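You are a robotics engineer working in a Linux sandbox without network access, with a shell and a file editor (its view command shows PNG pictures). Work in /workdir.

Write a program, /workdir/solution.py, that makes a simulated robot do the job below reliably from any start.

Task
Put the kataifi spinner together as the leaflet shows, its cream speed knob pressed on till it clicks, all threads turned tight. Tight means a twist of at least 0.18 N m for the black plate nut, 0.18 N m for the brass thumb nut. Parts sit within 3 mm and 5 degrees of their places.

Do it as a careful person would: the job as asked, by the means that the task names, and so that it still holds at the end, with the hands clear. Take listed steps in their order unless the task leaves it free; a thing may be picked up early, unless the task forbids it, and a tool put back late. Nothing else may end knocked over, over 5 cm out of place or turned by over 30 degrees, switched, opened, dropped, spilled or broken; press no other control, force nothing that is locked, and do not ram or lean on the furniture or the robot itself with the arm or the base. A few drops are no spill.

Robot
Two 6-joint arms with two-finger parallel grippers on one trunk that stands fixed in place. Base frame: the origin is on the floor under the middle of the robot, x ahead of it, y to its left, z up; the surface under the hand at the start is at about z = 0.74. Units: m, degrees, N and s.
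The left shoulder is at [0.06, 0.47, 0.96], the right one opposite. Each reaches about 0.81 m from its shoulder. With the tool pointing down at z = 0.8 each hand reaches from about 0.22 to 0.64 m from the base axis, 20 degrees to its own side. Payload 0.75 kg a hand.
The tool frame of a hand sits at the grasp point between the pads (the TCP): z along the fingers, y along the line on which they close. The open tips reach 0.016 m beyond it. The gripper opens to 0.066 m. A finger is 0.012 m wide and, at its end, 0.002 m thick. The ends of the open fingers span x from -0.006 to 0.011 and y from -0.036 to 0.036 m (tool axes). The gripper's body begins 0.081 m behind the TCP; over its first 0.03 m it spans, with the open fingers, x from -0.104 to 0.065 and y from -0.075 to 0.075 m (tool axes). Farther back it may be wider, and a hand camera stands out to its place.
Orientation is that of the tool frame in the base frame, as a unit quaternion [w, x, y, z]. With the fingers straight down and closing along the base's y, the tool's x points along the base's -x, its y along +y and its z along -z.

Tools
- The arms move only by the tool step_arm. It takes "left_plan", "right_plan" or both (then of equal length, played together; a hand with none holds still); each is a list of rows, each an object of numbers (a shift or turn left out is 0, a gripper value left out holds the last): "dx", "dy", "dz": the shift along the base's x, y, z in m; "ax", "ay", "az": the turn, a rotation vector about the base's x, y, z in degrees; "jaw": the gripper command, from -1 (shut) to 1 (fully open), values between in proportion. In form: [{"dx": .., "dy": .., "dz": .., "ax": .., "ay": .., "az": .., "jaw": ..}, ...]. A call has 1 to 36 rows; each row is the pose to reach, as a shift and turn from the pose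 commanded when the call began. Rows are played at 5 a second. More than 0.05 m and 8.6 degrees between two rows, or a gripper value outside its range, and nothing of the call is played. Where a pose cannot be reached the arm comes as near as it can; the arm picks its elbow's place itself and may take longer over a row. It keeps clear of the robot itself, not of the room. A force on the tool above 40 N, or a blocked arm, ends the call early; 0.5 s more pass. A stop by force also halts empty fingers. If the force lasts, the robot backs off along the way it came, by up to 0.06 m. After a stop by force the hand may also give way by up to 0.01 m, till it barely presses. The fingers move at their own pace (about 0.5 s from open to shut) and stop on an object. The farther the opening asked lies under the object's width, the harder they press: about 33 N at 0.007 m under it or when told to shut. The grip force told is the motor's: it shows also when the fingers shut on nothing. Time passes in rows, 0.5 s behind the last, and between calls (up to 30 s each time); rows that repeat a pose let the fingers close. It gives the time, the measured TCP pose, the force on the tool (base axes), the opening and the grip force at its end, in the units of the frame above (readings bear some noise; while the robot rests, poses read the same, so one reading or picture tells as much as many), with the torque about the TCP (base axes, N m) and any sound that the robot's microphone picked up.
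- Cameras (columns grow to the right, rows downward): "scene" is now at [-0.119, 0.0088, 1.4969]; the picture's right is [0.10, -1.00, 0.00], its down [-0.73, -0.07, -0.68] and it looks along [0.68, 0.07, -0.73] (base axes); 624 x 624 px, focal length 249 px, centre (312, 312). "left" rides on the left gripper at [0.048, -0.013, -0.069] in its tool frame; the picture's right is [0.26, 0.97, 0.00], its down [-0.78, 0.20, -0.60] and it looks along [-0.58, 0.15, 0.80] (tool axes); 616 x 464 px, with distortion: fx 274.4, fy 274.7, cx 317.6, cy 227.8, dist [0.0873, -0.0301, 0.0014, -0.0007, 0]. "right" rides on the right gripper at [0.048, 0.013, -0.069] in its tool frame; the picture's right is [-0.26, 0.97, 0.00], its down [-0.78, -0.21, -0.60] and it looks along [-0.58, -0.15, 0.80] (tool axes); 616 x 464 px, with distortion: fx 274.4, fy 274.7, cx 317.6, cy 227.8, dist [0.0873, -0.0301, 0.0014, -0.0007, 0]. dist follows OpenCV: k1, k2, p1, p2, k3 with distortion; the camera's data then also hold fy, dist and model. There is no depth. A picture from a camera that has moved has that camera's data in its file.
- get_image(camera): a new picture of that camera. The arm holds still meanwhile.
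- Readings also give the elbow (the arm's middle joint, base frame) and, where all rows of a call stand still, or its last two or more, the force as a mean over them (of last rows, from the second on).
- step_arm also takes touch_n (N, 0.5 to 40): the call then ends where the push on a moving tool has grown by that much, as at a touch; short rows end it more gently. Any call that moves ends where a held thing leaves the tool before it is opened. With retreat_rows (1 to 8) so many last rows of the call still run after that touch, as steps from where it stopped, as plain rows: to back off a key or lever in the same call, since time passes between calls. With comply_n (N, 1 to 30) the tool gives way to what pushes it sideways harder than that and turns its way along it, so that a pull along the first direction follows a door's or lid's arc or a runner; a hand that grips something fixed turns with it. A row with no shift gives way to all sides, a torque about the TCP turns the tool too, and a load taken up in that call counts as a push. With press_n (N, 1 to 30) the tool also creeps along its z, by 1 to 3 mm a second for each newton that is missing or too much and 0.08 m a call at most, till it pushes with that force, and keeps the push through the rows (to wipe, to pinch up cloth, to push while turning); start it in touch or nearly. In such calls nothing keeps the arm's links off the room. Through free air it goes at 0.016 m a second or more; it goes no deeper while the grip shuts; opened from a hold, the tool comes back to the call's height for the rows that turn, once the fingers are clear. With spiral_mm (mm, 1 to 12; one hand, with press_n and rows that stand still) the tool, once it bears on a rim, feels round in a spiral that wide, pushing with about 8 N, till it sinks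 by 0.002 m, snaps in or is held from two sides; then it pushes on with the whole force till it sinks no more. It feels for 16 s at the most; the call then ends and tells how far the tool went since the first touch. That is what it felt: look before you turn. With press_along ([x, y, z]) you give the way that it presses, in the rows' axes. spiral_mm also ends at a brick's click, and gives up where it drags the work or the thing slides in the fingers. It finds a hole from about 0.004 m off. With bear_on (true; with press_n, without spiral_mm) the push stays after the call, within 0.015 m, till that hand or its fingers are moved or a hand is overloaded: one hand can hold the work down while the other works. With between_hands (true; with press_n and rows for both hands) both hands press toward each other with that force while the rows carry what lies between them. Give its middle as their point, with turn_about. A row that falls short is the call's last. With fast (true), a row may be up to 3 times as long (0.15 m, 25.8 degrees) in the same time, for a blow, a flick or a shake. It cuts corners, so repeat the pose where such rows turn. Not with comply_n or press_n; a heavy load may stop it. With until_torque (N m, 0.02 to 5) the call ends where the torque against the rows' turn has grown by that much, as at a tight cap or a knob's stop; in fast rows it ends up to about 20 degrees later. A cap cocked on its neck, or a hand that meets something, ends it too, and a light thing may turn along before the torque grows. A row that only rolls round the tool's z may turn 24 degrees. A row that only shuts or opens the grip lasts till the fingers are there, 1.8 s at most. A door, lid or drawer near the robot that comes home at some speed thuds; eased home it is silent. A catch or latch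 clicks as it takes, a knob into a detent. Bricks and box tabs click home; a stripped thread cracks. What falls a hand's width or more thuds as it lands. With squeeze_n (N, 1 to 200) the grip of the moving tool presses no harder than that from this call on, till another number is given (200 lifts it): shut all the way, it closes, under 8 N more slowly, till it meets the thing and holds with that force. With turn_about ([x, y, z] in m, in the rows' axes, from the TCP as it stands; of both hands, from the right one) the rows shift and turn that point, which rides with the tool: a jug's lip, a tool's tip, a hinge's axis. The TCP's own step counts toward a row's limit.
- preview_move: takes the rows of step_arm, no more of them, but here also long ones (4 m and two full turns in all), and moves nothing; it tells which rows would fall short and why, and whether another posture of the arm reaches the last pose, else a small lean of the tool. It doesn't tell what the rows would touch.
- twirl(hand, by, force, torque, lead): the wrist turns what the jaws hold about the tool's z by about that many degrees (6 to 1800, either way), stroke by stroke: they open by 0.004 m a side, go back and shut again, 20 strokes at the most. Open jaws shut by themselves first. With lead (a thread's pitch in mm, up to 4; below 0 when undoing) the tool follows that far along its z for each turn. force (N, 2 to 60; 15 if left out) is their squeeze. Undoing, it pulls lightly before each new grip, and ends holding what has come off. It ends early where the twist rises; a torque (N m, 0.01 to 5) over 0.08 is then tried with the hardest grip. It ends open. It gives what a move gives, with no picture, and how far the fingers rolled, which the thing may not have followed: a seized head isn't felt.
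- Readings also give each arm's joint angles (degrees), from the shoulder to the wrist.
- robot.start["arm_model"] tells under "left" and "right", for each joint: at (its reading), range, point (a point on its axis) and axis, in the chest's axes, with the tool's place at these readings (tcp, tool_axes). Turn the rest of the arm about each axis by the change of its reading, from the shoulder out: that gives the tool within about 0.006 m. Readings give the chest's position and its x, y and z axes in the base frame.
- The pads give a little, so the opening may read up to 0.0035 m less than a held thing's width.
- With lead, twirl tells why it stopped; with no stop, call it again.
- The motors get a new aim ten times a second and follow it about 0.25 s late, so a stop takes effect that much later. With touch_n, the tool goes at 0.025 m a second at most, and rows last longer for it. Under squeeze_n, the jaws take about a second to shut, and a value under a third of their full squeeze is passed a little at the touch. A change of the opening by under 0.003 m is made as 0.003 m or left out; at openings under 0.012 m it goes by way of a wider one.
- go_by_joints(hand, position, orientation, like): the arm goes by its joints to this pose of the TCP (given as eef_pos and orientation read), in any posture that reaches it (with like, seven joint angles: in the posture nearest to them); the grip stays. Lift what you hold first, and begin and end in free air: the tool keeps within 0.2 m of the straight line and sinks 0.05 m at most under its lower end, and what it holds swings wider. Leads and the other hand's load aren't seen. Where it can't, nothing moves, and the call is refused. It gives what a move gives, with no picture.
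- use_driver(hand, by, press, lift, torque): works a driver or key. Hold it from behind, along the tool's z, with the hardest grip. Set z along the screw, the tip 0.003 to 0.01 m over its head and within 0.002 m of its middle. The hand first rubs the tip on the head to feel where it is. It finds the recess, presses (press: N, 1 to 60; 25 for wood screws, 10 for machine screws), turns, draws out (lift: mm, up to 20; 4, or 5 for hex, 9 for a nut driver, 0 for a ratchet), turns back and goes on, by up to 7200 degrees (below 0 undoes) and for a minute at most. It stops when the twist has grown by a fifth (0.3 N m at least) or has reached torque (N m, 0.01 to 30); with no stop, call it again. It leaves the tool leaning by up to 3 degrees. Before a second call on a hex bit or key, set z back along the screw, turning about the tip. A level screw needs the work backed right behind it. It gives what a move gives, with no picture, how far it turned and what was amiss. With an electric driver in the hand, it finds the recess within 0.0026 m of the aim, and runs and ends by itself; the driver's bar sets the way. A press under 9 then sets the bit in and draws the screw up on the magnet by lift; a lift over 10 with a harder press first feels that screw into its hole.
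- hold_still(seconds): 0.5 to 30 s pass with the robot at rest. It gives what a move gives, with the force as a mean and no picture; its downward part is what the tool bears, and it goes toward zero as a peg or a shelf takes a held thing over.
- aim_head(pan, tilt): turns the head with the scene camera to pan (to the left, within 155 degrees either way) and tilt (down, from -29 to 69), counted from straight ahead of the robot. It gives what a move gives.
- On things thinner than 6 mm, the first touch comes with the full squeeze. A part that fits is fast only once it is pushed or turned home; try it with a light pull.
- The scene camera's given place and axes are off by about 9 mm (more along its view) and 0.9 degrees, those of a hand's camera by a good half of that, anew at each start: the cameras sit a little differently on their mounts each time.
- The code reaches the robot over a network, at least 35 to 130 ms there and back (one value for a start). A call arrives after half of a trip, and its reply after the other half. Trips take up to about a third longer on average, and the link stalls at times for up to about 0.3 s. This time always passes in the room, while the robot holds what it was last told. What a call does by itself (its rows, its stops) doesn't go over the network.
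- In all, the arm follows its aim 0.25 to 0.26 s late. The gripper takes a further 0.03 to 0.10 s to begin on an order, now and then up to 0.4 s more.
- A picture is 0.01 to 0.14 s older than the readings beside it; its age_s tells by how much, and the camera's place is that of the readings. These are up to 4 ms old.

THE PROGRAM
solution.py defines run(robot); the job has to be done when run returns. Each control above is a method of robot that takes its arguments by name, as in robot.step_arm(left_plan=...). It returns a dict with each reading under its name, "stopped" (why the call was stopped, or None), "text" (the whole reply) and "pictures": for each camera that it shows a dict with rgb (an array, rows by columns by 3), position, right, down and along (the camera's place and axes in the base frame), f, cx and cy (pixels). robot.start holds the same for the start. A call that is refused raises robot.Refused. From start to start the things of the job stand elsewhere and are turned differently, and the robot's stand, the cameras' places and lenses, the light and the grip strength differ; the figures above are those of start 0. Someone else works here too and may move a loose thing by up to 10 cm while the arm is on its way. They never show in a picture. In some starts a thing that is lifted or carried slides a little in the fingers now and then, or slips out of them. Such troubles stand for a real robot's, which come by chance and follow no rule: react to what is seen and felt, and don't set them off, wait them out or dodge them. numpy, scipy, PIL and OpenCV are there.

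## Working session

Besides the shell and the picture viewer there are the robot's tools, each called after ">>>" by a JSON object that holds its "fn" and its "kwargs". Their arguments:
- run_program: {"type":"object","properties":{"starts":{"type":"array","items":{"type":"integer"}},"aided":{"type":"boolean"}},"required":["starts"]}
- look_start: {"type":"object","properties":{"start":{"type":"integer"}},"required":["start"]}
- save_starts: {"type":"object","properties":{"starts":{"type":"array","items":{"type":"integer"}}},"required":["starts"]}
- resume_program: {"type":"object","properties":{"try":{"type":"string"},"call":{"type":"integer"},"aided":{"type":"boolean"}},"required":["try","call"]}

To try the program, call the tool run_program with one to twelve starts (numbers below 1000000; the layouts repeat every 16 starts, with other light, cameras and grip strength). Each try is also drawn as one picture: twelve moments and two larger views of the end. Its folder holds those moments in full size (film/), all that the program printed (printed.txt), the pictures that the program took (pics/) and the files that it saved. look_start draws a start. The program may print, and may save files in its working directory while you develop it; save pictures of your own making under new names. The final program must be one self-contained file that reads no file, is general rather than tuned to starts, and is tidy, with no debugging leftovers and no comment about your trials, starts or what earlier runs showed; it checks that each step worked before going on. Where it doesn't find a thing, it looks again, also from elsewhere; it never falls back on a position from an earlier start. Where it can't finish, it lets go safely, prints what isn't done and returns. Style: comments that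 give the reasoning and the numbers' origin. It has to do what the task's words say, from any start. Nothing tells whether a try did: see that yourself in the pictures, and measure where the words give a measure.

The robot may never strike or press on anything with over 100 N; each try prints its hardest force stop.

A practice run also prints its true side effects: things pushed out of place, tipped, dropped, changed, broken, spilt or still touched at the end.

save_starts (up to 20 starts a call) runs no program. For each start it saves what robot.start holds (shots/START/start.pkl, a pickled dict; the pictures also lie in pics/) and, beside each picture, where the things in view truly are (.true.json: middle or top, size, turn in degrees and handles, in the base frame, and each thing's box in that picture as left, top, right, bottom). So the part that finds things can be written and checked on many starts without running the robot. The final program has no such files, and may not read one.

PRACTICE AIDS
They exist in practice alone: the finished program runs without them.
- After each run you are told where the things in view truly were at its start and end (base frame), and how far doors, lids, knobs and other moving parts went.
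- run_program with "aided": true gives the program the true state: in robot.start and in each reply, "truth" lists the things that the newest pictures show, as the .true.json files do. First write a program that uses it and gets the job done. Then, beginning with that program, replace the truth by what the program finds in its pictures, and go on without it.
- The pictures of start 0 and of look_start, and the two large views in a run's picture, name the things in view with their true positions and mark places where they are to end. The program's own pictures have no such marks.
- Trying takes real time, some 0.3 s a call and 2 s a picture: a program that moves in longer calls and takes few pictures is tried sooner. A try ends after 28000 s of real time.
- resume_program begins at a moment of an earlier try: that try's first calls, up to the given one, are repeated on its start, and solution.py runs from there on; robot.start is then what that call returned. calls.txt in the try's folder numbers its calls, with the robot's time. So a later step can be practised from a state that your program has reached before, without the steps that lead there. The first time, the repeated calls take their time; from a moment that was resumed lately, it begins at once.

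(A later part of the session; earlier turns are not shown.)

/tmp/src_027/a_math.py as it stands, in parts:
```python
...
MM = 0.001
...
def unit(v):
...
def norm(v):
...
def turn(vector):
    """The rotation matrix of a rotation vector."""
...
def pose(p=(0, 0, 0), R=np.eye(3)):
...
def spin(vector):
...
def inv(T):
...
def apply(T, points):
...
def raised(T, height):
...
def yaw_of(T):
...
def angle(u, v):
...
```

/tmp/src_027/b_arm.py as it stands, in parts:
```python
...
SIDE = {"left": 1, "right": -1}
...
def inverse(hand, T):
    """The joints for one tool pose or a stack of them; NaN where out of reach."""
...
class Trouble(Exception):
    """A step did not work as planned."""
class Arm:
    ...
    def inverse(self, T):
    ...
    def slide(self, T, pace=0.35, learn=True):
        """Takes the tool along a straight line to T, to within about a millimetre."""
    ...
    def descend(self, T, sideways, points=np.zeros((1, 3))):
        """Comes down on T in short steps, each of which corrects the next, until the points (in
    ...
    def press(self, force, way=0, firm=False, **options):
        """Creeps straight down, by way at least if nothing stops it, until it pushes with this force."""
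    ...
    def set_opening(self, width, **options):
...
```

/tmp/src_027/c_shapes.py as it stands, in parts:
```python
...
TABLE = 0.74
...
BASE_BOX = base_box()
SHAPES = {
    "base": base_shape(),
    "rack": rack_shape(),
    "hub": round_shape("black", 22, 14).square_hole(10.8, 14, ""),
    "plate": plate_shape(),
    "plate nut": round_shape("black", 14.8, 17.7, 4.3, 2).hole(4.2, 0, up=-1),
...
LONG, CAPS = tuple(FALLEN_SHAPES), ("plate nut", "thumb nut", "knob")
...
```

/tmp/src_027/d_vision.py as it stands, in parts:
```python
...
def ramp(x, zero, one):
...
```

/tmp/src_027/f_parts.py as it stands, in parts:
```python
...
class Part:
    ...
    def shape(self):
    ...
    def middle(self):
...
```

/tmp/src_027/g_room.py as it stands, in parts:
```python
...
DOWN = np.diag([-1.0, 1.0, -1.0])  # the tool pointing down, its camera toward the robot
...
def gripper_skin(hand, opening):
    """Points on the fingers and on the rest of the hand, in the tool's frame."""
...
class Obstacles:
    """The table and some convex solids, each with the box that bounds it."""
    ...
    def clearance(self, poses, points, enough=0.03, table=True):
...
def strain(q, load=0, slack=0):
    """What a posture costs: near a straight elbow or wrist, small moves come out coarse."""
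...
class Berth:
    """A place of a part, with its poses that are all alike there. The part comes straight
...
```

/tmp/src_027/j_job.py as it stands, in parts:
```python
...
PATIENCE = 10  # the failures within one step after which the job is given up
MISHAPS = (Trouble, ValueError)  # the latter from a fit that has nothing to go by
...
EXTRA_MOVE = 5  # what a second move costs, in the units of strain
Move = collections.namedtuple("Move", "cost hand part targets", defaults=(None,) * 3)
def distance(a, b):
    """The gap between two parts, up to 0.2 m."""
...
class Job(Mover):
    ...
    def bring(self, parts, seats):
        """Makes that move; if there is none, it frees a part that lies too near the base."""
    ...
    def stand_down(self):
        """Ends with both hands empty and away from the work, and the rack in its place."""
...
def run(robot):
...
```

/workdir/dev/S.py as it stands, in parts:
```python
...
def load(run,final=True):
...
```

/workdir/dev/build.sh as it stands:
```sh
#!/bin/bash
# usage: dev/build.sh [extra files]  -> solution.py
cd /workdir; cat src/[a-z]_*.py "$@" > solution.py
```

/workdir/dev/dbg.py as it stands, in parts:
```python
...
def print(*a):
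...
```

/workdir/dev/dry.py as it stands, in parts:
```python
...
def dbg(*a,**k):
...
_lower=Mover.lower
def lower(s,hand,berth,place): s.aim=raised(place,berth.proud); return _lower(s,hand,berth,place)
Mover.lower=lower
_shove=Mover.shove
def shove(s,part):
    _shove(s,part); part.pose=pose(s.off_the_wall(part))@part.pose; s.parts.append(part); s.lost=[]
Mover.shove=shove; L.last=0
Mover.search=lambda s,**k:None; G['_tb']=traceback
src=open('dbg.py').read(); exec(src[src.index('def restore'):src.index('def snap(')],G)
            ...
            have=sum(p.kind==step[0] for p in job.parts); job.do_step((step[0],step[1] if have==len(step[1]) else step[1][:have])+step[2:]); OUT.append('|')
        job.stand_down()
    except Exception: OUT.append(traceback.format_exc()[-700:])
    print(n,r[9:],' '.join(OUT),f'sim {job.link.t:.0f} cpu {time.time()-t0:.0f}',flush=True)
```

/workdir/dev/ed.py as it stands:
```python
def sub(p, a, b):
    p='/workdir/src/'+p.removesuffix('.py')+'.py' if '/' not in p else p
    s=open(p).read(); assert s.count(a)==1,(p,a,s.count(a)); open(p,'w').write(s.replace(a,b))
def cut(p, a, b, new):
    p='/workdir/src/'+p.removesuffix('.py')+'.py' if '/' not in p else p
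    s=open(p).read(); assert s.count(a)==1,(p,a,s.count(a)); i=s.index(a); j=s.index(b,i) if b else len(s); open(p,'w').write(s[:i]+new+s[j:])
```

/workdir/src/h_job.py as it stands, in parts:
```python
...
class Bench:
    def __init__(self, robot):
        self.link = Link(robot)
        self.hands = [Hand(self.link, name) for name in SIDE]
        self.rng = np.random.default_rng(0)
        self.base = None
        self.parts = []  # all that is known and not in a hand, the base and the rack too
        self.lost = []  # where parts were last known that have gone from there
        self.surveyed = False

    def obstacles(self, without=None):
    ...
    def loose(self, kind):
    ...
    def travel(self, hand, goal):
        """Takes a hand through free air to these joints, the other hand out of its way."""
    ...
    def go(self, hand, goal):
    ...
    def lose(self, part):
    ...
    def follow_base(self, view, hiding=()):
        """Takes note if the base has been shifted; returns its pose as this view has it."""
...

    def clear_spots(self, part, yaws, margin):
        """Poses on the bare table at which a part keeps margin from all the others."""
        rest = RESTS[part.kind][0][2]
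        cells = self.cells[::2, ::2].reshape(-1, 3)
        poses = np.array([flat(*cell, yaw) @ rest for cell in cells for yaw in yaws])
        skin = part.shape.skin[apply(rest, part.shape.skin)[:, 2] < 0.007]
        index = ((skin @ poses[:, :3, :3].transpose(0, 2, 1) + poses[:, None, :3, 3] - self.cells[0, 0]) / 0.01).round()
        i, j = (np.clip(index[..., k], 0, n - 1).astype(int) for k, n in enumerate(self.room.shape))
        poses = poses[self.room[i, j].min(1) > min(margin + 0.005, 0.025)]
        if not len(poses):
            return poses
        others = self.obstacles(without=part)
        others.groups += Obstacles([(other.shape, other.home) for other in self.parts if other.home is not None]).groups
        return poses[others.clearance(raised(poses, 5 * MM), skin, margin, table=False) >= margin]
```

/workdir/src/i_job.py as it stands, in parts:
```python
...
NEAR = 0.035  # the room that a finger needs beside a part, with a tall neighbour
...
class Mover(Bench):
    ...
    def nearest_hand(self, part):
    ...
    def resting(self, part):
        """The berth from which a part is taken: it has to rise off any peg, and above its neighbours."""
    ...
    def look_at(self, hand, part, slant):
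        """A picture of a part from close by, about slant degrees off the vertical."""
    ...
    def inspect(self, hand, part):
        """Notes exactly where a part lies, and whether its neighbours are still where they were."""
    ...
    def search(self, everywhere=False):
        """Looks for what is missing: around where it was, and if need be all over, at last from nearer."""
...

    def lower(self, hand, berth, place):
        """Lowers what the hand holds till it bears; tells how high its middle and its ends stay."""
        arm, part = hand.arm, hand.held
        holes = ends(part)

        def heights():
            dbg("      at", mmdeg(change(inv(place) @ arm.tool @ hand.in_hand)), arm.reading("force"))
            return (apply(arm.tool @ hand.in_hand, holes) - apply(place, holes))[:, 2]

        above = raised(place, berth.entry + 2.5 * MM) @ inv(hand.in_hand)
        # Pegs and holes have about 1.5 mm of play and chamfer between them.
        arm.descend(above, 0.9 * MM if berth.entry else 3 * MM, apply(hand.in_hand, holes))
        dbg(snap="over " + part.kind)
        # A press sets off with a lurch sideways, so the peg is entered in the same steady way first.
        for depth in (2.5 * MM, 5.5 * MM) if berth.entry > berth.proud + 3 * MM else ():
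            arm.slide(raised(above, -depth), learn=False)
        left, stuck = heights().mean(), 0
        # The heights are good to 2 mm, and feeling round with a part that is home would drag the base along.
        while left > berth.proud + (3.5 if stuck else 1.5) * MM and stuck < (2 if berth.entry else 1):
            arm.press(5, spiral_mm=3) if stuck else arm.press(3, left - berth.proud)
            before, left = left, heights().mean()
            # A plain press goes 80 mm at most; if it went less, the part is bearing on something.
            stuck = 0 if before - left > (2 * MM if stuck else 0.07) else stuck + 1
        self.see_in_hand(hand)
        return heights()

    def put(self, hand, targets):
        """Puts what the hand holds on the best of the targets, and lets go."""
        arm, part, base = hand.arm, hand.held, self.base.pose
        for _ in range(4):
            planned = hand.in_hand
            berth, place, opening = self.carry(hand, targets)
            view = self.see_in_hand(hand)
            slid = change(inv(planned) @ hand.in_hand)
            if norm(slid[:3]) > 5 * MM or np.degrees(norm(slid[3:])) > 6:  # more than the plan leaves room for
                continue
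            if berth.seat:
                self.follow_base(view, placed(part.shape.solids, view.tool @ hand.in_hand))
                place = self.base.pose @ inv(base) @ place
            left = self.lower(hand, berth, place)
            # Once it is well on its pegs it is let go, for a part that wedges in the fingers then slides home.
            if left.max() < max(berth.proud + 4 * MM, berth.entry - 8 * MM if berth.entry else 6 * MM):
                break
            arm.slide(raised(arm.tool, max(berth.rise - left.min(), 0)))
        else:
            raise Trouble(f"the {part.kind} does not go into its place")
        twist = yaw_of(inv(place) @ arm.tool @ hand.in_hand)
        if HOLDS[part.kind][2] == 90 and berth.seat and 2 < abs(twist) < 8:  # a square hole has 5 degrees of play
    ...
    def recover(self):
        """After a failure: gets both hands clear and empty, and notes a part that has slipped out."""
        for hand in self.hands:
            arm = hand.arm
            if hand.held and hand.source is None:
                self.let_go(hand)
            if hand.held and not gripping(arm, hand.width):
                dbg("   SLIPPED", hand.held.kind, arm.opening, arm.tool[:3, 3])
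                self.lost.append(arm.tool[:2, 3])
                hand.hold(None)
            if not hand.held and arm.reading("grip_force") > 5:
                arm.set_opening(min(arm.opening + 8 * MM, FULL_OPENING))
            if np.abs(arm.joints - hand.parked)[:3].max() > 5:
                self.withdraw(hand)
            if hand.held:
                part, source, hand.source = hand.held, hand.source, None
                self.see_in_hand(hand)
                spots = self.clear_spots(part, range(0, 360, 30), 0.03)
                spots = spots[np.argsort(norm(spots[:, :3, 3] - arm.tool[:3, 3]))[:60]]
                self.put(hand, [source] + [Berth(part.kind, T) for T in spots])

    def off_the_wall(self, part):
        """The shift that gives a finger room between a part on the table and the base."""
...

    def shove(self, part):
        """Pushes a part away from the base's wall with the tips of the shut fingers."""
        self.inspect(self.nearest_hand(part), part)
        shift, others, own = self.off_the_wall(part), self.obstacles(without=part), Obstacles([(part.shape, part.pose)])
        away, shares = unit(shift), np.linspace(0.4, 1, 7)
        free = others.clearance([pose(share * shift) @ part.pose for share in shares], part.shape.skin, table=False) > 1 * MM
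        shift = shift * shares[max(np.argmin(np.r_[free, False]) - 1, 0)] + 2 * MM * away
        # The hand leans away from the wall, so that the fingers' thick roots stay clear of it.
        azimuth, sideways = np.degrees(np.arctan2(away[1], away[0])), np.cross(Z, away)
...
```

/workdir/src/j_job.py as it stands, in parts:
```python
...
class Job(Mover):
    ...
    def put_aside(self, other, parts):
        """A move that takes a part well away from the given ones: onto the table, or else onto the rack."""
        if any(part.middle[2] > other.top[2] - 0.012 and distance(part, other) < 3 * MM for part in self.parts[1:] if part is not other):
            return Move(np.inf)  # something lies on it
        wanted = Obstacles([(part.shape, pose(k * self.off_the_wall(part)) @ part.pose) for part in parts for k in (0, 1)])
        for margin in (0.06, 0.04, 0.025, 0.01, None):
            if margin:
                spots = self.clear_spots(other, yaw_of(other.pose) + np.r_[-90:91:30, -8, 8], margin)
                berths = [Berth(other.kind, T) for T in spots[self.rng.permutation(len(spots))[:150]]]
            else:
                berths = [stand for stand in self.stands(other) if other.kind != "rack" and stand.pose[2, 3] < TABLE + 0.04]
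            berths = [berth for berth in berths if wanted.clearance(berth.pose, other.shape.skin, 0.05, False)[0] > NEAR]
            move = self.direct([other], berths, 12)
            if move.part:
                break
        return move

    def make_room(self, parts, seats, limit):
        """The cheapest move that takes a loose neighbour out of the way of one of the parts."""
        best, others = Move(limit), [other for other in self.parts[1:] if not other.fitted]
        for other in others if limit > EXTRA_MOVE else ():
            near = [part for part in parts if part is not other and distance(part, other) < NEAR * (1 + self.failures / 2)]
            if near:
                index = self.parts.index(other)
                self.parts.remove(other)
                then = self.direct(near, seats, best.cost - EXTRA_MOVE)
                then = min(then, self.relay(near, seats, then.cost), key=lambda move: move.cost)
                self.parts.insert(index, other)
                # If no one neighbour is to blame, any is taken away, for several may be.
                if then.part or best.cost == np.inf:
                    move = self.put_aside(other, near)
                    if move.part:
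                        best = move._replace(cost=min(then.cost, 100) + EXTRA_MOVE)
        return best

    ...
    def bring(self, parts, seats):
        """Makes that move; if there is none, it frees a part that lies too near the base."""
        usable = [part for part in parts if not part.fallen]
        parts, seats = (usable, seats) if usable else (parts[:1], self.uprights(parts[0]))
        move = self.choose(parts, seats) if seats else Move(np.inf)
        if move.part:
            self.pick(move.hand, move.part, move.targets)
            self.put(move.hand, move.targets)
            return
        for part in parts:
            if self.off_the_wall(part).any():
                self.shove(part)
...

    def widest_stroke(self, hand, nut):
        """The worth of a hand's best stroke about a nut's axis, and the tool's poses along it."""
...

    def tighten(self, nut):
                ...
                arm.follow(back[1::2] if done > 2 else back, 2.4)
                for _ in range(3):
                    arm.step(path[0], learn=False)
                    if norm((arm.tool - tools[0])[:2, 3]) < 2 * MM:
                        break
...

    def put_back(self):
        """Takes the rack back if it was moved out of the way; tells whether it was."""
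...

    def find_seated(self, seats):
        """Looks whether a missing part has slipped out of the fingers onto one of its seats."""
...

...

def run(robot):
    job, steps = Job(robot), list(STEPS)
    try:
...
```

```bash
cd /workdir/dev; python - <<'E'
from ed import *
sub('h_job','''        index = ((skin @ poses[:, :3, :3].transpose(0, 2, 1) + poses[:, None, :3, 3] - self.cells[0, 0]) / 0.01).round()
        i, j = (np.clip(index[..., k], 0, n - 1).astype(int) for k, n in enumerate(self.room.shape))
        poses = poses[self.room[i, j].min(1) > min(margin + 0.005, 0.025)]
''','''        poses = poses[self.room_around(poses, skin) > min(margin + 0.005, 0.025)]
''')
sub('h_job','''    def clear_spots(self''','''    def room_around(self, poses, points):
        """For each pose, the least of that room at the points that it carries."""
        index = ((points @ poses[:, :3, :3].transpose(0, 2, 1) + poses[:, None, :3, 3] - self.cells[0, 0]) / 0.01).round()
        i, j = (np.clip(index[..., k], 0, n - 1).astype(int) for k, n in enumerate(self.room.shape))
        return self.room[i, j].min(1)

    def clear_spots(self''')
cut('i_job','''    def shove(self, part):''',None,'''    def pushes(self, part):
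        """Shifts that would give a part more room, the best first. Small parts in its way are pushed along."""
        skin, wall, others = part.shape.skin, Obstacles([(BASE_BOX, self.base.pose)]), self.obstacles(without=part)
        firm = Obstacles([(other.shape, other.pose) for other in self.parts
                          if other is not part and (other.fitted or other.kind in (*LONG, "base", "rack", "plate"))])
        yaws = yaw_of(part.pose) + np.array([90, 270]) if part.kind in LONG else yaw_of(self.base.pose) + np.arange(0, 360, 45)
        found = []
        for yaw in yaws:
            shifts = np.outer(np.arange(4, 35, 3) * MM, turn(yaw * Z) @ X)
            poses = np.array([pose(shift + 2 * MM * Z) @ part.pose for shift in shifts])
            free = (firm.clearance(poses, skin, table=False) > 1 * MM) & (self.room_around(poses, skin) > 0.01)
            # Room beside the base counts most, for the base cannot be taken out of the way.
            worth = 2 * wall.clearance(poses, skin, NEAR + 5 * MM, False) + others.clearance(poses, skin, NEAR, False).clip(0)
            worth += 0.002 * self.failures * self.rng.random()
            found += sorted(zip(worth, shifts[np.logical_and.accumulate(free)]), key=lambda pair: pair[0])[-1:]
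        return [shift for _, shift in sorted(found, key=lambda pair: -pair[0])]

    def pusher(self, part, shift):
        """A hand and the pose in which its shut fingers stand behind a part to push it by shift; None if there is none."""
        away, others, own = unit(shift), self.obstacles(without=part), Obstacles([(part.shape, part.pose)])
        # The hand leans the way that it pushes, so that the fingers' thick roots stay clear of what is behind them.
        azimuth, sideways = np.degrees(np.arctan2(away[1], away[0])), np.cross(Z, away)
        turns = np.array([spin((azimuth + a) * Z) @ spin(lean * Y) @ spin((roll - a) * Z) @ pose(R=DOWN)
                          for a in (-45, 0, 45) for lean in (5, 15, 22, 30) for roll in range(0, 360, 45)])
        tips = gripper_skin("left", 0)[0]
        turns[:, :2, 3] = part.middle[:2] - 0.016 * turns[:, :2, 2]
        turns[:, 2, 3] = part.middle[2] - 2.5 * MM - (turns[:, 2, :3] @ tips.T).min(1)
        tools, costs = [], []
        for back, aside in ((back, aside) for back in np.arange(4, 42, 1.5) for aside in (0, -8, 8, -16, 16)):
            some = pose((aside * sideways - back * away) * MM) @ turns
            # The tips may graze the part as they come down behind it, and they must meet it as they push.
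            gaps = np.minimum(others.clearance(some, tips, 0.004, False), own.clearance(some, tips, 0.004, False) + 1.5 * MM)
            meets = own.clearance(pose(6 * MM * away) @ some, tips, 0.004, False) < -1 * MM
            tools.append(some[(gaps > MM) & meets])
            costs.append(8 * ramp(gaps, 0.004, 0.001)[(gaps > MM) & meets] + abs(aside) / 8)
        tools, costs = np.concatenate(tools), np.concatenate(costs)
        if not len(tools):
            return None
        stages = np.array([raised(tools, 0.06), tools, pose(shift) @ tools])
        costs = np.array([costs + strain(hand.arm.inverse(stages)).max(0) for hand in self.hands])
        costs += min(self.failures, 3) * self.rng.random(costs.shape)
        for k in np.argsort(costs, None)[:np.isfinite(costs).sum()]:
            hand, tool = self.hands[k // len(tools)], tools[k % len(tools)]
            way_down = [raised(tool, height) for height in (0, 0.01, 0.02, 0.04, 0.06)]
            if (others.clearance(way_down, tips, table=False).min() > MM
                    and others.clearance(way_down + [pose(shift) @ tool], gripper_skin(hand.name, 0)[1]).min() > 0.008):
                return hand, tool
        return None

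    def shove(self, part):
        """Pushes a part that the fingers cannot get round to where it has more room."""
        self.inspect(self.nearest_hand(part), part)
        for shift in self.pushes(part):
            shift = shift + 3 * MM * unit(shift)  # the gap behind it, and the arm's lag
            if found := self.pusher(part, shift):
                hand, tool = found
                dbg("shove", part.kind, hand.name, round(norm(shift), 3), (shift / MM).round(), hand.arm.inverse(tool).round(), (apply(inv(part.pose), apply(tool, 0.016 * Z)) / MM).round(1))
                hand.arm.set_opening(0)
                self.travel(hand, hand.arm.inverse(raised(tool, 0.06)))
                hand.arm.descend(tool, 1.2 * MM)
                self.lose(part)
                hand.arm.slide(pose(shift) @ tool, 0.1)
                hand.arm.slide(raised(hand.arm.tool, 0.06))
                return
        raise Trouble(f"cannot get at the {part.kind}")
''')
cut('j_job','''        for part in parts:
            if self.off_the_wall(part).any():''','''    def widest_stroke''','''        # What was set down, or hangs in the rack, has room enough.
        lying = [part for part in parts if part.berth is None and part.kind != "rack" and not self.resting(part).entry]
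        if lying:
            self.shove(max(lying, key=lambda part: norm(self.off_the_wall(part)) + 0.002 * self.failures * self.rng.random()))
        raise Trouble(f"found no way to move the {parts[0].kind}")

''')
sub('j_job','''"""Makes that move; if there is none, it frees a part that lies too near the base."""''','''"""Makes that move; if there is none, it pushes one of the parts to where it has more room."""''')
# monotone make_room
sub('j_job','''        for margin in (0.06, 0.04, 0.025, 0.01, None):
''','''        least = max(NEAR, wanted.clearance(other.pose, other.shape.skin, 0.2, False)[0] + 0.025)
        for margin in (0.06, 0.04, 0.025, 0.01, None):
''')
sub('j_job','''other.shape.skin, 0.05, False)[0] > NEAR]''','''other.shape.skin, 0.2, False)[0] > least]''')
cut('j_job','''        best, others = Move(limit), [other for other''','''            if near:''','''        best, others = Move(limit), [other for other in self.parts[1:] if not other.fitted and limit > EXTRA_MOVE]
        for other in sorted(others, key=lambda other: min(distance(part, other) for part in parts if part is not other or len(parts) == 1)):
            near = [part for part in parts if part is not other and distance(part, other) < NEAR * min(1 + self.failures / 2, 3)]
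''')
sub('j_job','any is taken away, for several may be.','the nearest is taken away, for several may be.')
cut('j_job','''    def put_back(self):''','''    def find_seated''','''    def strays(self):
        """The rack, if it was moved out of the way and is not yet well within the 5 cm and 30 degrees allowed."""
        return [rack for rack in self.loose("rack") if rack.home is not None
                and (norm((rack.pose - rack.home)[:3, 3]) > 0.025 or abs(yaw_of(inv(rack.home) @ rack.pose)) > 10)]

    def put_back(self):
        """Takes the rack back, unless that has to wait till a part in its way is used; tells whether it did."""
        for rack in self.strays() if self.failures < PATIENCE - 3 else ():
            homes = np.array([pose([x, y, 0]) @ rack.home for x in (0, -0.008, 0.008) for y in (0, -0.01, 0.01)])
            gaps = self.obstacles(without=rack).clearance(raised(homes, 5 * MM), rack.shape.skin, 0.008, False)
            if gaps.max() > 4 * MM:
                self.bring([rack], [Berth(rack.kind, homes[gaps.argmax()])])
                self.inspect(self.nearest_hand(rack), rack)
                return True
        return False

''')
cut('j_job','''        for _ in range(3):
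            with contextlib.suppress(*MISHAPS):
                self.recover()''','''def run(robot)''','''        for self.failures in range(6):
            with contextlib.suppress(*MISHAPS):
                self.recover()
                if self.failures < 3:
                    self.search()
                    self.put_back()
                for hand in self.hands:
                    self.go(hand, hand.parked)
                return


''')
sub('j_job','''        job.stand_down()
''','''        job.stand_down()
        if job.strays():
            print("Not done: the rack is not back in its place.")
''')
# wider spiral on later attempts, look at the base after a failed put
sub('i_job','def lower(self, hand, berth, place):','def lower(self, hand, berth, place, spiral):')
sub('i_job','arm.press(5, spiral_mm=3)','arm.press(5, spiral_mm=spiral)')
sub('i_job','''        for _ in range(4):
            planned''','''        for attempt in range(4):
            planned''')
sub('i_job','left = self.lower(hand, berth, place)','left = self.lower(hand, berth, place, 3 + attempt)')
sub('i_job','''                self.put(hand, [source] + [Berth(part.kind, T) for T in spots])
''','''                self.put(hand, [source] + [Berth(part.kind, T) for T in spots])
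                self.follow_base(self.look_at(hand, self.base, 25))  # the part may have hidden a shift
''')
E
sed -i 's/def lower(s,hand,berth,place): s.aim=raised(place,berth.proud); return _lower(s,hand,berth,place)/def lower(s,hand,berth,place,sp): s.aim=raised(place,berth.proud); return _lower(s,hand,berth,place,sp)/' dry.py
python - <<'E'
s=open('/workdir/dev/dry.py').read()
s=s.replace('''    _shove(s,part); part.pose=pose(s.off_the_wall(part))@part.pose; s.parts.append(part); s.lost=[]''','''    _shove(s,part); part.pose=pose(s.shift-3*MM*unit(s.shift))@part.pose; s.parts.append(part); s.lost=[]
_pusher=Mover.pusher
def pusher(s,part,shift): s.shift=shift; return _pusher(s,part,shift)
Mover.pusher=pusher''')
open('/workdir/dev/dry.py','w').write(s)
E
grep -n "home" ../src/*.py | grep -v "press\|clicked\|goes\|\"\"\"" | cut -c1-170
```

```text
../src/f_parts.py:50:        self.fast = False  # whether it is seen home, and tight if it has to be
../src/f_parts.py:51:        self.home = None  # where it has to go back to
../src/h_job.py:291:        others.groups += Obstacles([(other.shape, other.home) for other in self.parts if other.home is not None]).groups
../src/i_job.py:183:        if part.kind == "rack" and part.home is None:
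../src/i_job.py:184:            part.home = part.pose
../src/i_job.py:250:        # The heights are good to 2 mm, and feeling round with a part that is home would drag the base along.
../src/i_job.py:273:            # Once it is well on its pegs it is let go, for a part that wedges in the fingers then slides home.
../src/j_job.py:291:            raise Trouble(f"the {part.kind} had not gone home")
../src/j_job.py:300:        return [rack for rack in self.loose("rack") if rack.home is not None
../src/j_job.py:301:                and (norm((rack.pose - rack.home)[:3, 3]) > 0.025 or abs(yaw_of(inv(rack.home) @ rack.pose)) > 10)]
../src/j_job.py:306:            homes = np.array([pose([x, y, 0]) @ rack.home for x in (0, -0.008, 0.008) for y in (0, -0.01, 0.01)])
../src/j_job.py:307:            gaps = self.obstacles(without=rack).clearance(raised(homes, 5 * MM), rack.shape.skin, 0.008, False)
../src/j_job.py:309:                self.bring([rack], [Berth(rack.kind, homes[gaps.argmax()])])
```

```bash
cd /workdir/dev; export OMP_NUM_THREADS=1; python - <<'E'
from ed import *
sub('f_parts','''        self.home = None  # where it has to go back to
''','')
sub('h_job','''        self.surveyed = False
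''','''        self.rack_home = None  # where the rack has to go back to, once it was taken up
        self.surveyed = False
''')
sub('h_job','''        others.groups += Obstacles([(other.shape, other.home) for other in self.parts if other.home is not None]).groups
''','''        if self.rack_home is not None:
            others.groups += Obstacles([(SHAPES["rack"], self.rack_home)]).groups
''')
sub('i_job','''        if part.kind == "rack" and part.home is None:
            part.home = part.pose
''','''        if part.kind == "rack" and self.rack_home is None:
            self.rack_home = part.pose
''')
cut('j_job','''        return [rack for rack in self.loose("rack") if rack.home''','''    def put_back''','''        offs = [(rack, inv(self.rack_home) @ rack.pose) for rack in self.loose("rack") if self.rack_home is not None]
        return [rack for rack, off in offs if norm(off[:3, 3]) > 0.025 or 10 < angle(off[:3, 0], X) < 170]

''')
sub('j_job','''            homes = np.array([pose([x, y, 0]) @ rack.home for x in (0, -0.008, 0.008) for y in (0, -0.01, 0.01)])
''','''            # Its ends look alike, but it is never turned as far as a right angle.
            home = self.rack_home @ spin(180 * Z * (self.rack_home[:3, 0] @ rack.pose[:3, 0] < 0))
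            homes = np.array([pose([x, y, 0]) @ home for x in (0, -0.008, 0.008) for y in (0, -0.01, 0.01)])
''')
sub('j_job','''            if margin:
                spots = self.clear_spots(other, yaw_of(other.pose) + np.r_[-90:91:30, -8, 8], margin)
''','''            if margin:
                spots = self.clear_spots(other, yaws, margin)
''')
sub('j_job','''        for margin in (0.06, 0.04, 0.025, 0.01, None):
''','''        yaws = np.r_[-90:91:30, -8, 8] + yaw_of(other.pose)
        if other.kind == "rack":
            yaws = np.r_[-60:61:30, -8, 8] + yaw_of(other.pose if self.rack_home is None else self.rack_home)
        for margin in (0.06, 0.04, 0.025, 0.01, None):
''')
sub('j_job','''        for other in sorted(others, key=lambda other: min(distance(part, other) for part in parts if part is not other or len(parts) == 1)):
''','''        for other in sorted(others, key=lambda other: min(distance(part, other) for part in parts)):
''')
E
sed -n '/def restore/,/def snap(/p' dbg.py; ./build.sh dev/dbg.py; grep -n "call" ../runs/027_start75/dbg.txt | sed -n '12,22p'
```

```text
def restore(job, s):
    def P(d):
        if d is None: return None
        p = Part(d['kind'], d['pose']); vars(p).update(d); vars(p).pop('fitted', 0)
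        if p.berth: b = Berth.__new__(Berth); b.proud = 0; vars(b).update(p.berth); p.berth = b
        elif d.get('fitted'): p.berth = Berth(p.kind, p.pose, .04, seat=tuple(int(round(x)) for x in (inv(s['parts'][0]['pose']) @ p.pose)[:3, 3] / MM))
        return p
    job.parts = [P(d) for d in s['parts']]; job.base = job.parts[0]; vars(job).update(s['job'])
    for h, d in zip(job.hands, s['hands']):
        vars(h.arm).update(d['arm']); vars(h.eye).update(d['eye']); vars(h).update(d['hand']); h.held = P(d['held'])
        if d.get('source'): h.source = Berth.__new__(Berth); vars(h.source).update(d['source'])
def snap(label):
77:== after plate nut call 281 t 492.6 view 61
87:== over plate nut call 305 t 525.6 view 65
92:== after plate nut call 312 t 532.4 view 66
115:== after plate nut call 418 t 781.3 view 68
124:== over sleeve call 444 t 819.9 view 72
132:== after sleeve call 452 t 854.4 view 73
135:== after sleeve call 456 t 858.1 view 74
143:== over sleeve call 479 t 885.6 view 78
148:== after sleeve call 484 t 891.4 view 79
156:== trouble call 503 t 917.1 view 82
161:== after sleeve call 553 t 965.5 view 98
```

```bash
cd /workdir/dev; export OMP_NUM_THREADS=1; python - <<'E'
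from ed import *
sub('j_job','''key=lambda other: min(distance(part, other) for part in parts)):''','''key=lambda other: min([1] + [distance(part, other) for part in parts if part is not other])):''')
E
sed -n '/^def snap(/,/^def [a-z_]*(.*):$/p' dbg.py | head -14; grep -n "'job'\|job=" dbg.py | cut -c1-260; cat resume.py; sed -i 's/^Mover.search=lambda/Bench.rack_home=None\nMover.search=lambda/' dry.py; ./build.sh dev/dbg.py; time python dry.py -v 027_start75:553 2>&1 | cut -c1-150 | head -30
```

```text
def snap(label):
    job = LOG['job']; LOG['snaps'].append((ncall(), label, state_of(job)))
    print(f'== {label} call {ncall()} t {job.link.readings["clock"]} view {len(LOG["views"])}')
_init = Job.__init__
def _i(self, robot):
37:    return _pk.loads(_pk.dumps(dict(parts=[P(p) for p in job.parts], job={k: v for k, v in vars(job).items() if isinstance(v, (bool, int, float, dict, set, np.ndarray)) or k == 'lost'},
46:    job.parts = [P(d) for d in s['parts']]; job.base = job.parts[0]; vars(job).update(s['job'])
51:    job = LOG['job']; LOG['snaps'].append((ncall(), label, state_of(job)))
55:    _init(self, robot); LOG['job'] = self
62:        snap('end'); job = LOG.pop('job'); LOG['base'] = job.base and job.base.pose; LOG['truth0'] = robot.start.get('truth'); LOG['call0'] = CALL0
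68:    job = LOG['job']
"""usage: resume.py RUN CALL [extra files]: builds solution.py with the snapshot taken at that call"""
import sys,pickle,zlib,base64,glob
run,call=sys.argv[1],int(sys.argv[2])
L=pickle.load(open(f'/workdir/runs/{run}/log.pkl','rb'))
c,label,s=[x for x in L['snaps'] if x[0]==call][0]
src=''.join(open(f).read() for f in sorted(glob.glob('/workdir/src/[a-z]_*.py')))
src+=f"\nCALL0 = {c}\nSNAP = {base64.b64encode(zlib.compress(pickle.dumps(s)))!r}\n"+''.join(open(f).read() for f in ['/workdir/dev/dbg.py']+sys.argv[3:])
open('/workdir/solution.py','w').write(src); print('resume',run,c,label)
choose sleeve 105 ('left', 'rack', 'aside')
pick rack left 1.1 lean 30 cam low [-60.  54.  63. -24.  39.  46.] 64
choose sleeve inf None
shove sleeve right 0.037 [-25.  27.   0.] [ 51.  36.  99. -32.  35.  78.] [ -0.4 -24.6   3.4]
TROUBLE found no way to move the sleeve 
choose sleeve 2.6 ('left', 'sleeve', 'direct')
pick sleeve left 2.6 lean 35 cam high [ -55.   53.   71.  -38.   32. -117.] 38
choose sleeve 0.9 ('right', 'sleeve', 'direct')
pick sleeve right 0.9 lean 25 cam low [64. 52. 62.  4. 41. -8.] 38
choose rack 1.1 ('left', 'rack', 'direct')
pick rack left 1.1 lean 25 cam low [-19.  27. 117. -43.  36. 107.] 64
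choose bar 2.6 ('right', 'bar', 'direct')
pick bar right 2.6 lean 15 cam high [  21.   32.  109.  -12.   26. -148.] 56
choose nozzle 0.1 ('right', 'nozzle', 'direct')
pick nozzle right 0.1 lean 17 cam high [ 17.  23. 127.  12.  45.  20.] 30
choose nozzle 2.3 ('right', 'nozzle', 'direct')
pick nozzle right 2.3 lean 18 cam high [ 22.  19. 138.  29.  35. 125.] 30
choose nozzle 5.1 ('left', 'rack', 'aside')
pick rack left 0.9 lean 25 cam low [-60.  54.  61. -18.  44.  41.] 64
choose nozzle 0.1 ('right', 'nozzle', 'direct')
pick nozzle right 0.1 lean 17 cam high [ 56.  39.  94.  -5.  63. -12.] 30
choose nozzle 0.2 ('right', 'nozzle', 'direct')
pick nozzle right 0.2 lean 12 cam high [ 41.  31. 109.  14.  31. 131.] 30
choose nozzle 1.9 ('right', 'nozzle', 'direct')
pick nozzle right 1.9 lean 32 cam low [ 73.  54.  69. -39.  54.  95.] 30
choose nozzle 2.2 ('right', 'nozzle', 'direct')
pick nozzle right 2.2 lean 7 cam high [ 54.  49.  73.  -5.  64. -36.] 30
choose rack 1.1 ('left', 'rack', 'direct')
pick rack left 1.1 lean 30 cam low [-14.  38.  97. -44.  43. 101.] 64
choose hopper 1.3 ('right', 'hopper', 'direct')
real	4m31.075s
user	4m28.754s
sys	0m0.356s
```

```bash
cd /workdir; sed -n '55,80p' dev/dbg.py | cut -c1-220; python dev/resume.py 027_start75 553
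```

```text
    _init(self, robot); LOG['job'] = self
    if 'SNAP' in globals(): restore(self, _pk.loads(_zl.decompress(_b64.b64decode(SNAP))))
Job.__init__ = _i
def run(robot):
    try: (dev_run if 'dev_run' in globals() else _run)(robot)
    except Exception: print('Traceback', _tb.format_exc()[-1500:])
    finally:
        snap('end'); job = LOG.pop('job'); LOG['base'] = job.base and job.base.pose; LOG['truth0'] = robot.start.get('truth'); LOG['call0'] = CALL0
        LOG['arms'] = {h.name: (h.arm.offsets, h.arm.root, h.eye.mount) for h in job.hands}; LOG['woods'] = {h.name: h.eye.wood for h in job.hands}
        _pk.dump(LOG, open('log.pkl', 'wb')); print('cpu', round(_tm.process_time()), 'pictures', len(LOG['views']))
KIND={'spinner base':'base','black drive hub':'hub','copper hot plate':'plate','spacer sleeve':'sleeve','brass nozzle':'nozzle','nozzle bar':'bar','white batter hopper':'hopper','hopper lid':'lid','black plate nut':'plat
def truth(part):
    """true foot of a part in the base's frame (mm), tilt, yaw"""
    job = LOG['job']
    ts = [c[2]['truth'] for c in LOG['calls'][::-1] if isinstance(c[2].get('truth'), list)] + [job.link.robot.start.get('truth') or []]
    b = next((o for t in ts for o in t if o['name'] == 'spinner base'), None)
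    if b is None: return ''
    yb = b['yaw'] + 180 * (abs(wrap(b['yaw'] - yaw_of(job.base.pose))) > 90)
    B = inv(flat(*b['centre'][:2], TABLE, yb)); want = apply(inv(job.base.pose), part.middle)
    c = [o for o in ts[0] if KIND.get(o['name']) == part.kind]
    if not c: return 'T?'
    o = min(c, key=lambda o: norm(apply(B, o['centre']) - want)); p = apply(B, o['centre']) / MM
    return f"TRUE({p[0]:.0f},{p[1]:.0f},{p[2] - o['size'][2] / MM / 2:.1f}) tilt {o.get('tilt')} yaw {wrap(o['yaw'] - yb):.0f} base {b['centre'][:2]},{b['yaw']}"
resume 027_start75 553 after sleeve
```

>>> {"fn": "resume_program", "kwargs": {"try": "027_start75", "call": 553, "aided": true}}

```text
start 75: the program ran to its end; ended at 2630 s after 1010 calls; force stops 0; side effects: none; picture: runs/028_start75/film.png
truly, at the start (base frame, m): spinner base middle [0.528, -0.111, 0.815], turned -92.0 degrees; black drive hub middle [0.337, 0.098, 0.747], turned -133.0 degrees; copper hot plate middle [0.588, 0.275, 0.751], turned -131.0 degrees; spacer sleeve middle [0.3, 0.375, 0.771], turned 117.0 degrees; spacer sleeve middle [0.351, 0.202, 0.771], turned -161.0 degrees; brass nozzle middle [0.374, -0.09, 0.746], turned 176.0 degrees; brass nozzle middle [0.282, -0.307, 0.746], turned -34.0 degrees; brass nozzle middle [0.289, -0.169, 0.746], turned 162.0 degrees; brass nozzle middle [0.342, 0.04, 0.745], turned -87.0 degrees; brass nozzle middle [0.379, -0.142, 0.746], turned -4.0 degrees; brass nozzle middle [0.293, -0.359, 0.746], turned 78.0 degrees; nozzle bar middle [0.495, -0.325, 0.745], turned 0.0 degrees; white batter hopper middle [0.51, -0.42, 0.768], turned -1.0 degrees; hopper lid middle [0.489, -0.495, 0.754], turned -2.0 degrees; black plate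 nut middle [0.395, 0.255, 0.749], turned 88.0 degrees; brass thumb nut middle [0.518, -0.563, 0.752], turned 143.0 degrees
truly, at the end (base frame, m): spinner base middle [0.528, -0.111, 0.815], turned -92.0 degrees; copper hot plate middle [0.529, -0.111, 0.815], turned -92.0 degrees; spacer sleeve middle [0.524, -0.251, 0.821], turned -51.0 degrees; spacer sleeve middle [0.533, 0.029, 0.821], turned -64.0 degrees; nozzle bar middle [0.528, -0.112, 0.857], turned 88.0 degrees; white batter hopper middle [0.527, -0.112, 0.89], turned 88.0 degrees; hopper lid middle [0.528, -0.111, 0.926], turned -92.0 degrees; black plate nut middle [0.528, -0.111, 0.835], turned 177.0 degrees; brass thumb nut middle [0.524, -0.251, 0.888], turned -52.0 degrees; brass thumb nut middle [0.532, 0.029, 0.888], turned -124.0 degrees; cream speed knob middle [0.452, -0.234, 0.802], turned -61.0 degrees; baklava middle [0.432, -0.73, 0.759], turned -86.0 degrees; baked kataifi shrimp middle [0.478, 0.708, 0.758], turned -94.0 degrees; oblong sweet dish middle [0.47, -0.73, 0.745], turned -90.0 degrees; honey cookie middle [0.508, -0.73, 0.759], turned -93.0 degrees; baked kataifi shrimp middle [0.534, 0.708, 0.758], turned -87.0 degrees
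Done: the spinner is put together.
cpu 238 pictures 148
```

```bash
cd /workdir; grep -h "TROUBLE\|shove\|LOST\|MOVED" runs/028_start75/dbg.txt | cut -c1-150; cat > dev/strokes.py <<'E'
import glob,re,sys
for f in sorted(glob.glob(f'/workdir/runs/{sys.argv[1]}/dbg.txt')):
    out=[]; cur=None
    for l in open(f):
        if l.startswith('tighten'): cur=[]; out.append(cur)
        m=re.match(r'\s+stroke (\d+) (\d+) \[.*\] ([\d.]+) (-?[\d.]+) (\w+)',l)
        if m and cur is not None: cur.append((int(m[1]),int(m[2]),float(m[4]),m[5]=='True'))
    print(f[-15:-8],' | '.join(f"{c[-1][0]}: "+' '.join(f"{d}{'*' if s else ''}/{t}" for _,d,t,s in c[next((i for i,x in enumerate(c) if x[3]),len(c)-1):]) for c in out if c))
E
python dev/strokes.py '027*'
```

```text
shove sleeve right 0.031 [-21.  23.   0.] [ 51.  36.  99. -32.  35.  78.] [ -0.4 -24.6   3.3]
   LOST sleeve [ 0.39 -0.11  0.75]
TROUBLE found no way to move the sleeve 
   LOST nozzle [ 0.37 -0.09  0.75]
   LOST bar [ 0.51 -0.32  0.74]
TROUBLE the bar is not where it was 
   LOST nozzle [ 0.37 -0.14  0.75]
TROUBLE something near the nozzle has been moved 
TROUBLE stopped in row 5 (left hand): the held thing left the tool; the commanded pose is now the measured one 
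start64 2190: 9*/-0.65 0*/-0.66 | 2190: 9*/-0.55 0*/-0.53 | 2190: 3*/-0.42 1*/-0.15
start65 2180: 10*/-0.38 1*/-0.53 | 2170: 1*/-0.25 1*/-0.29 | 2170: 1*/-0.24 1*/-0.37
start66 2200: 4*/-0.5 1*/-0.27 | 2220: 2*/-0.34 2*/-0.45 | 2180: 2*/-0.4 0*/-0.34
start67 2180: 8*/-0.43 2*/-0.47 | 2670: 3*/-0.21 0*/-0.26 | 2510: 1*/-0.23 1*/-0.33
start68 2160: 7*/-0.28 1*/-0.46 | 2200: 12*/-0.37 0*/-0.27 | 2180: 8*/-0.28 0*/-0.33
start69 2170: 1*/-0.4 2*/-0.29 | 2170: 1*/-0.24 1*/-0.25 | 2190: 3*/-0.23 1*/-0.18
start70 2180: 2*/-0.53 0*/-0.52 | 2190: 3*/-0.34 0*/-0.42 | 2180: 2*/-0.29 0*/-0.33
start71 2190: 3*/-0.45 0*/-0.37 | 2170: 1*/-0.26 1*/-0.26 | 2310: 1*/-0.35 1*/-0.34
start72 2200: 10*/-0.63 1*/-0.35 | 2190: 9*/-0.43 0*/-0.35 | 2190: 3*/-0.4 0*/-0.16
start73 2190: 11*/-0.56 0*/-0.31 | 2170: 1*/-0.35 1*/-0.39 | 2200: 4*/-0.36 1*/-0.4
start74 2160: 9*/-0.35 0*/-0.53 | 2220: 2*/-0.09 2*/-0.32 | 2290: 13*/-0.19 1*/-0.33
start75 2190: 11*/-0.38 2*/-0.44
```

```bash
cd /workdir; grep -B22 "TROUBLE the bar had not" runs/027_start69/dbg.txt | grep -v "==\|confirm" | cut -c1-150; echo; grep -B7 -A4 "TROUBLE the nozzle did not" runs/027_start68/dbg.txt | cut -c1-150; grep -h "SEAT" runs/027_start*/dbg.txt | awk '{k=$2; if($3=="nut") {k=k"_nut"; s=$5} else s=$4; n[k]++; if(s<0.5) low[k]++} END{for(k in n) print k,n[k],low[k]+0}' | tr '\n' ';'
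```

```text
   SEAT bar 75 0.94 124 [-0.6  0.6 13.5 -0.8  4.1 -0.2] TRUE(0,-1,124.0) tilt 5 yaw 0 base [0.48, -0.021],86.0
   base 76 0.83 52 [ 1.1 -0.4 -0.5  0.   0.1 -0. ]
   BASE MOVED
   SEAT bar 76 0.98 128 [-0.8  0.6 12.7  0.4  4.2 -0.3] TRUE(0,-1,124.0) tilt 5 yaw 0 base [0.48, -0.021],86.0
   base 77 0.66 38 [-0.7  0.6 -0.3  0.   0.  -0.2]
   BASE MOVED
   SEAT bar 77 0.95 126 [-0.   1.  13.5 -0.5  4.2 -0.2] TRUE(0,-1,124.0) tilt 5 yaw 0 base [0.48, -0.021],86.0
pick bar right 0.7 lean 30 cam low [ 41.  46.  58.  25.  57. -55.] 56
   closed 0.0398 29.9 [ 1.4  0.2  2.3 -0.3 -0.2  0. ]
   in hand 80 0.89 84 [ 2.9  0.1  2.1 -0.2 -4.2 -1.3]
   in hand 81 0.9 85 [ 0.8  0.  -0.6 -0.2 -0.1  0.2]
   base 81 0.91 11 [ 0.2  0.2  0.   0.  -0.   0.1]
      at [-0.4 -0.7 37.5 -0.2  0.1  0.1] [-15.8, -13.7, -3.5]
      at [-1.2  0.8 23.9  0.5  0.4  0.3] [1.8, 1.2, 5.9]
   >> 515 858.0 step_arm the right tool went since the first touch: [-0.0015, -0.0019, -0.024] | stopped in row 6 (right hand): it sank and bears agai
      at [ 0.2 -0.4 -0.1  1.6  2.5 -0.6] [1.7, 0.9, 0.4]
   in hand 82 0.86 75 [-0.3 -0.1  0.1 -0.8  2.5 -0.1]
      at [ 0.4 -0.4  0.1  0.9 -0.  -0.2] [1.7, 0.9, 0.4]
TROUBLE the bar had not gone home 

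choose nozzle 2.7 ('right', 'nozzle', 'direct')
   confirm 101 (0.86, 42, array([ 0.2, -0.9, -0.4,  2.2, -0. , -0.3]))
pick nozzle right 4.1 lean 38 cam high [ 33.  39. 104.  62.  40.  74.] 22
   confirm 102 (0.81, 30, array([-0.3, -0.1,  0.1,  0.1,  0. ,  0. ]))
   closed 0.0 24.5 [ 0.7 -0.2 -0.9 -0.  -0.1  0.1]
   LOST nozzle [ 0.38 -0.1   0.75]
== trouble call 626 t 1041.7 view 103
TROUBLE the nozzle did not come between the fingers 
search ['nozzle'] [ 0.25 -0.24] [0.52 0.04] 8
   EXAMINE nozzle [116, 117] (0.74, 73, 'tilt', 82, array([ 136.93, -129.81,    5.44])) TRUE(134,-132,-19.0) tilt 82 yaw -52 base [0.524, 0.031],-96.0
== after nozzle call 671 t 1084.0 view 118
choose nozzle 5.9 ('left', 'rack', 'aside')
hopper 11 0;lid 13 0;plate 12 0;plate_nut 24 0;hub 12 0;knob 22 0;thumb_nut 45 1;nozzle 68 1;bar 15 0;sleeve 23 0;
```

```bash
cd /workdir/dev; export OMP_NUM_THREADS=1; ./build.sh dev/dbg.py; cat > t24.py <<'E'
# where carried parts travel (from logged rows)
from S import *
import glob,os
from scipy.spatial.transform import Rotation
P=[]
for r in sorted(glob.glob('/workdir/runs/027_*'))[:11]:
    L=pickle.load(open(r+'/log.pkl','rb')); bx=L['base'][0,3]; prev=None
    for name,args,rep in [c[:3] for c in L['calls']]:
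        if name=='step_arm' and prev is not None:
            for h in SIDE:
                rows=args.get(h+'_plan')
                if rows and len(rows)>2 and prev.get(h+'_grip_force',0)>8 and prev[h+'_opening']>.004 and not {'press_n','until_torque'}&set(args):
                    for w in rows: P.append(np.array(prev[h+'_eef_pos'])+[w.get('dx',0)-bx,w.get('dy',0),w.get('dz',0)-TABLE])
        if 'left_eef_pos' in rep: prev=rep
P=np.array(P); print(len(P)/11*.2,'s per start'); print('x',np.percentile(P[:,0],[0,1,5,25,50,75,95,100]).round(3)); print('z',np.percentile(P[:,2],[0,5,25,50,75,95,100]).round(3))
print('near edge',(P[:,0]<-.24).mean(), np.percentile(P[P[:,0]<-.24,2],[50,90]))
E
python t24.py; grep -h SLIPPED ../runs/02[578]*/dbg.txt
```

```text
256.23636363636365 s per start
x [-0.3  -0.23 -0.19 -0.12 -0.05  0.    0.08  0.16]
z [0.02 0.06 0.1  0.17 0.22 0.32 0.51]
near edge 0.005889448662456539 [0.07 0.12]
   SLIPPED bar 0.0 [0.41 0.05 0.9 ]
   SLIPPED sleeve 0.0 [0.53 0.28 0.84]
   SLIPPED hopper 0.0 [ 0.52 -0.2   0.84]
   SLIPPED sleeve 0.0 [0.34 0.21 0.84]
   SLIPPED nozzle 0.0 [ 0.34 -0.02  0.81]
   SLIPPED nozzle 0.0 [0.37 0.01 0.84]
   SLIPPED thumb nut 0.0 [ 0.3  -0.1   0.81]
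   SLIPPED thumb nut 0.0 [ 0.34 -0.11  0.86]
   SLIPPED nozzle 0.021 [ 0.53 -0.05  0.9 ]
   SLIPPED plate 0.0 [0.58 0.38 0.91]
   SLIPPED bar 0.0 [0.34 0.05 0.84]
   SLIPPED nozzle 0.0208 [0.53 0.02 0.91]
   SLIPPED thumb nut 0.0 [ 0.61 -0.27  0.86]
   SLIPPED plate 0.0 [0.6  0.27 0.82]
   SLIPPED sleeve 0.0 [ 0.38 -0.07  0.88]
   SLIPPED rack 0.0 [ 0.33 -0.1   0.8 ]
```

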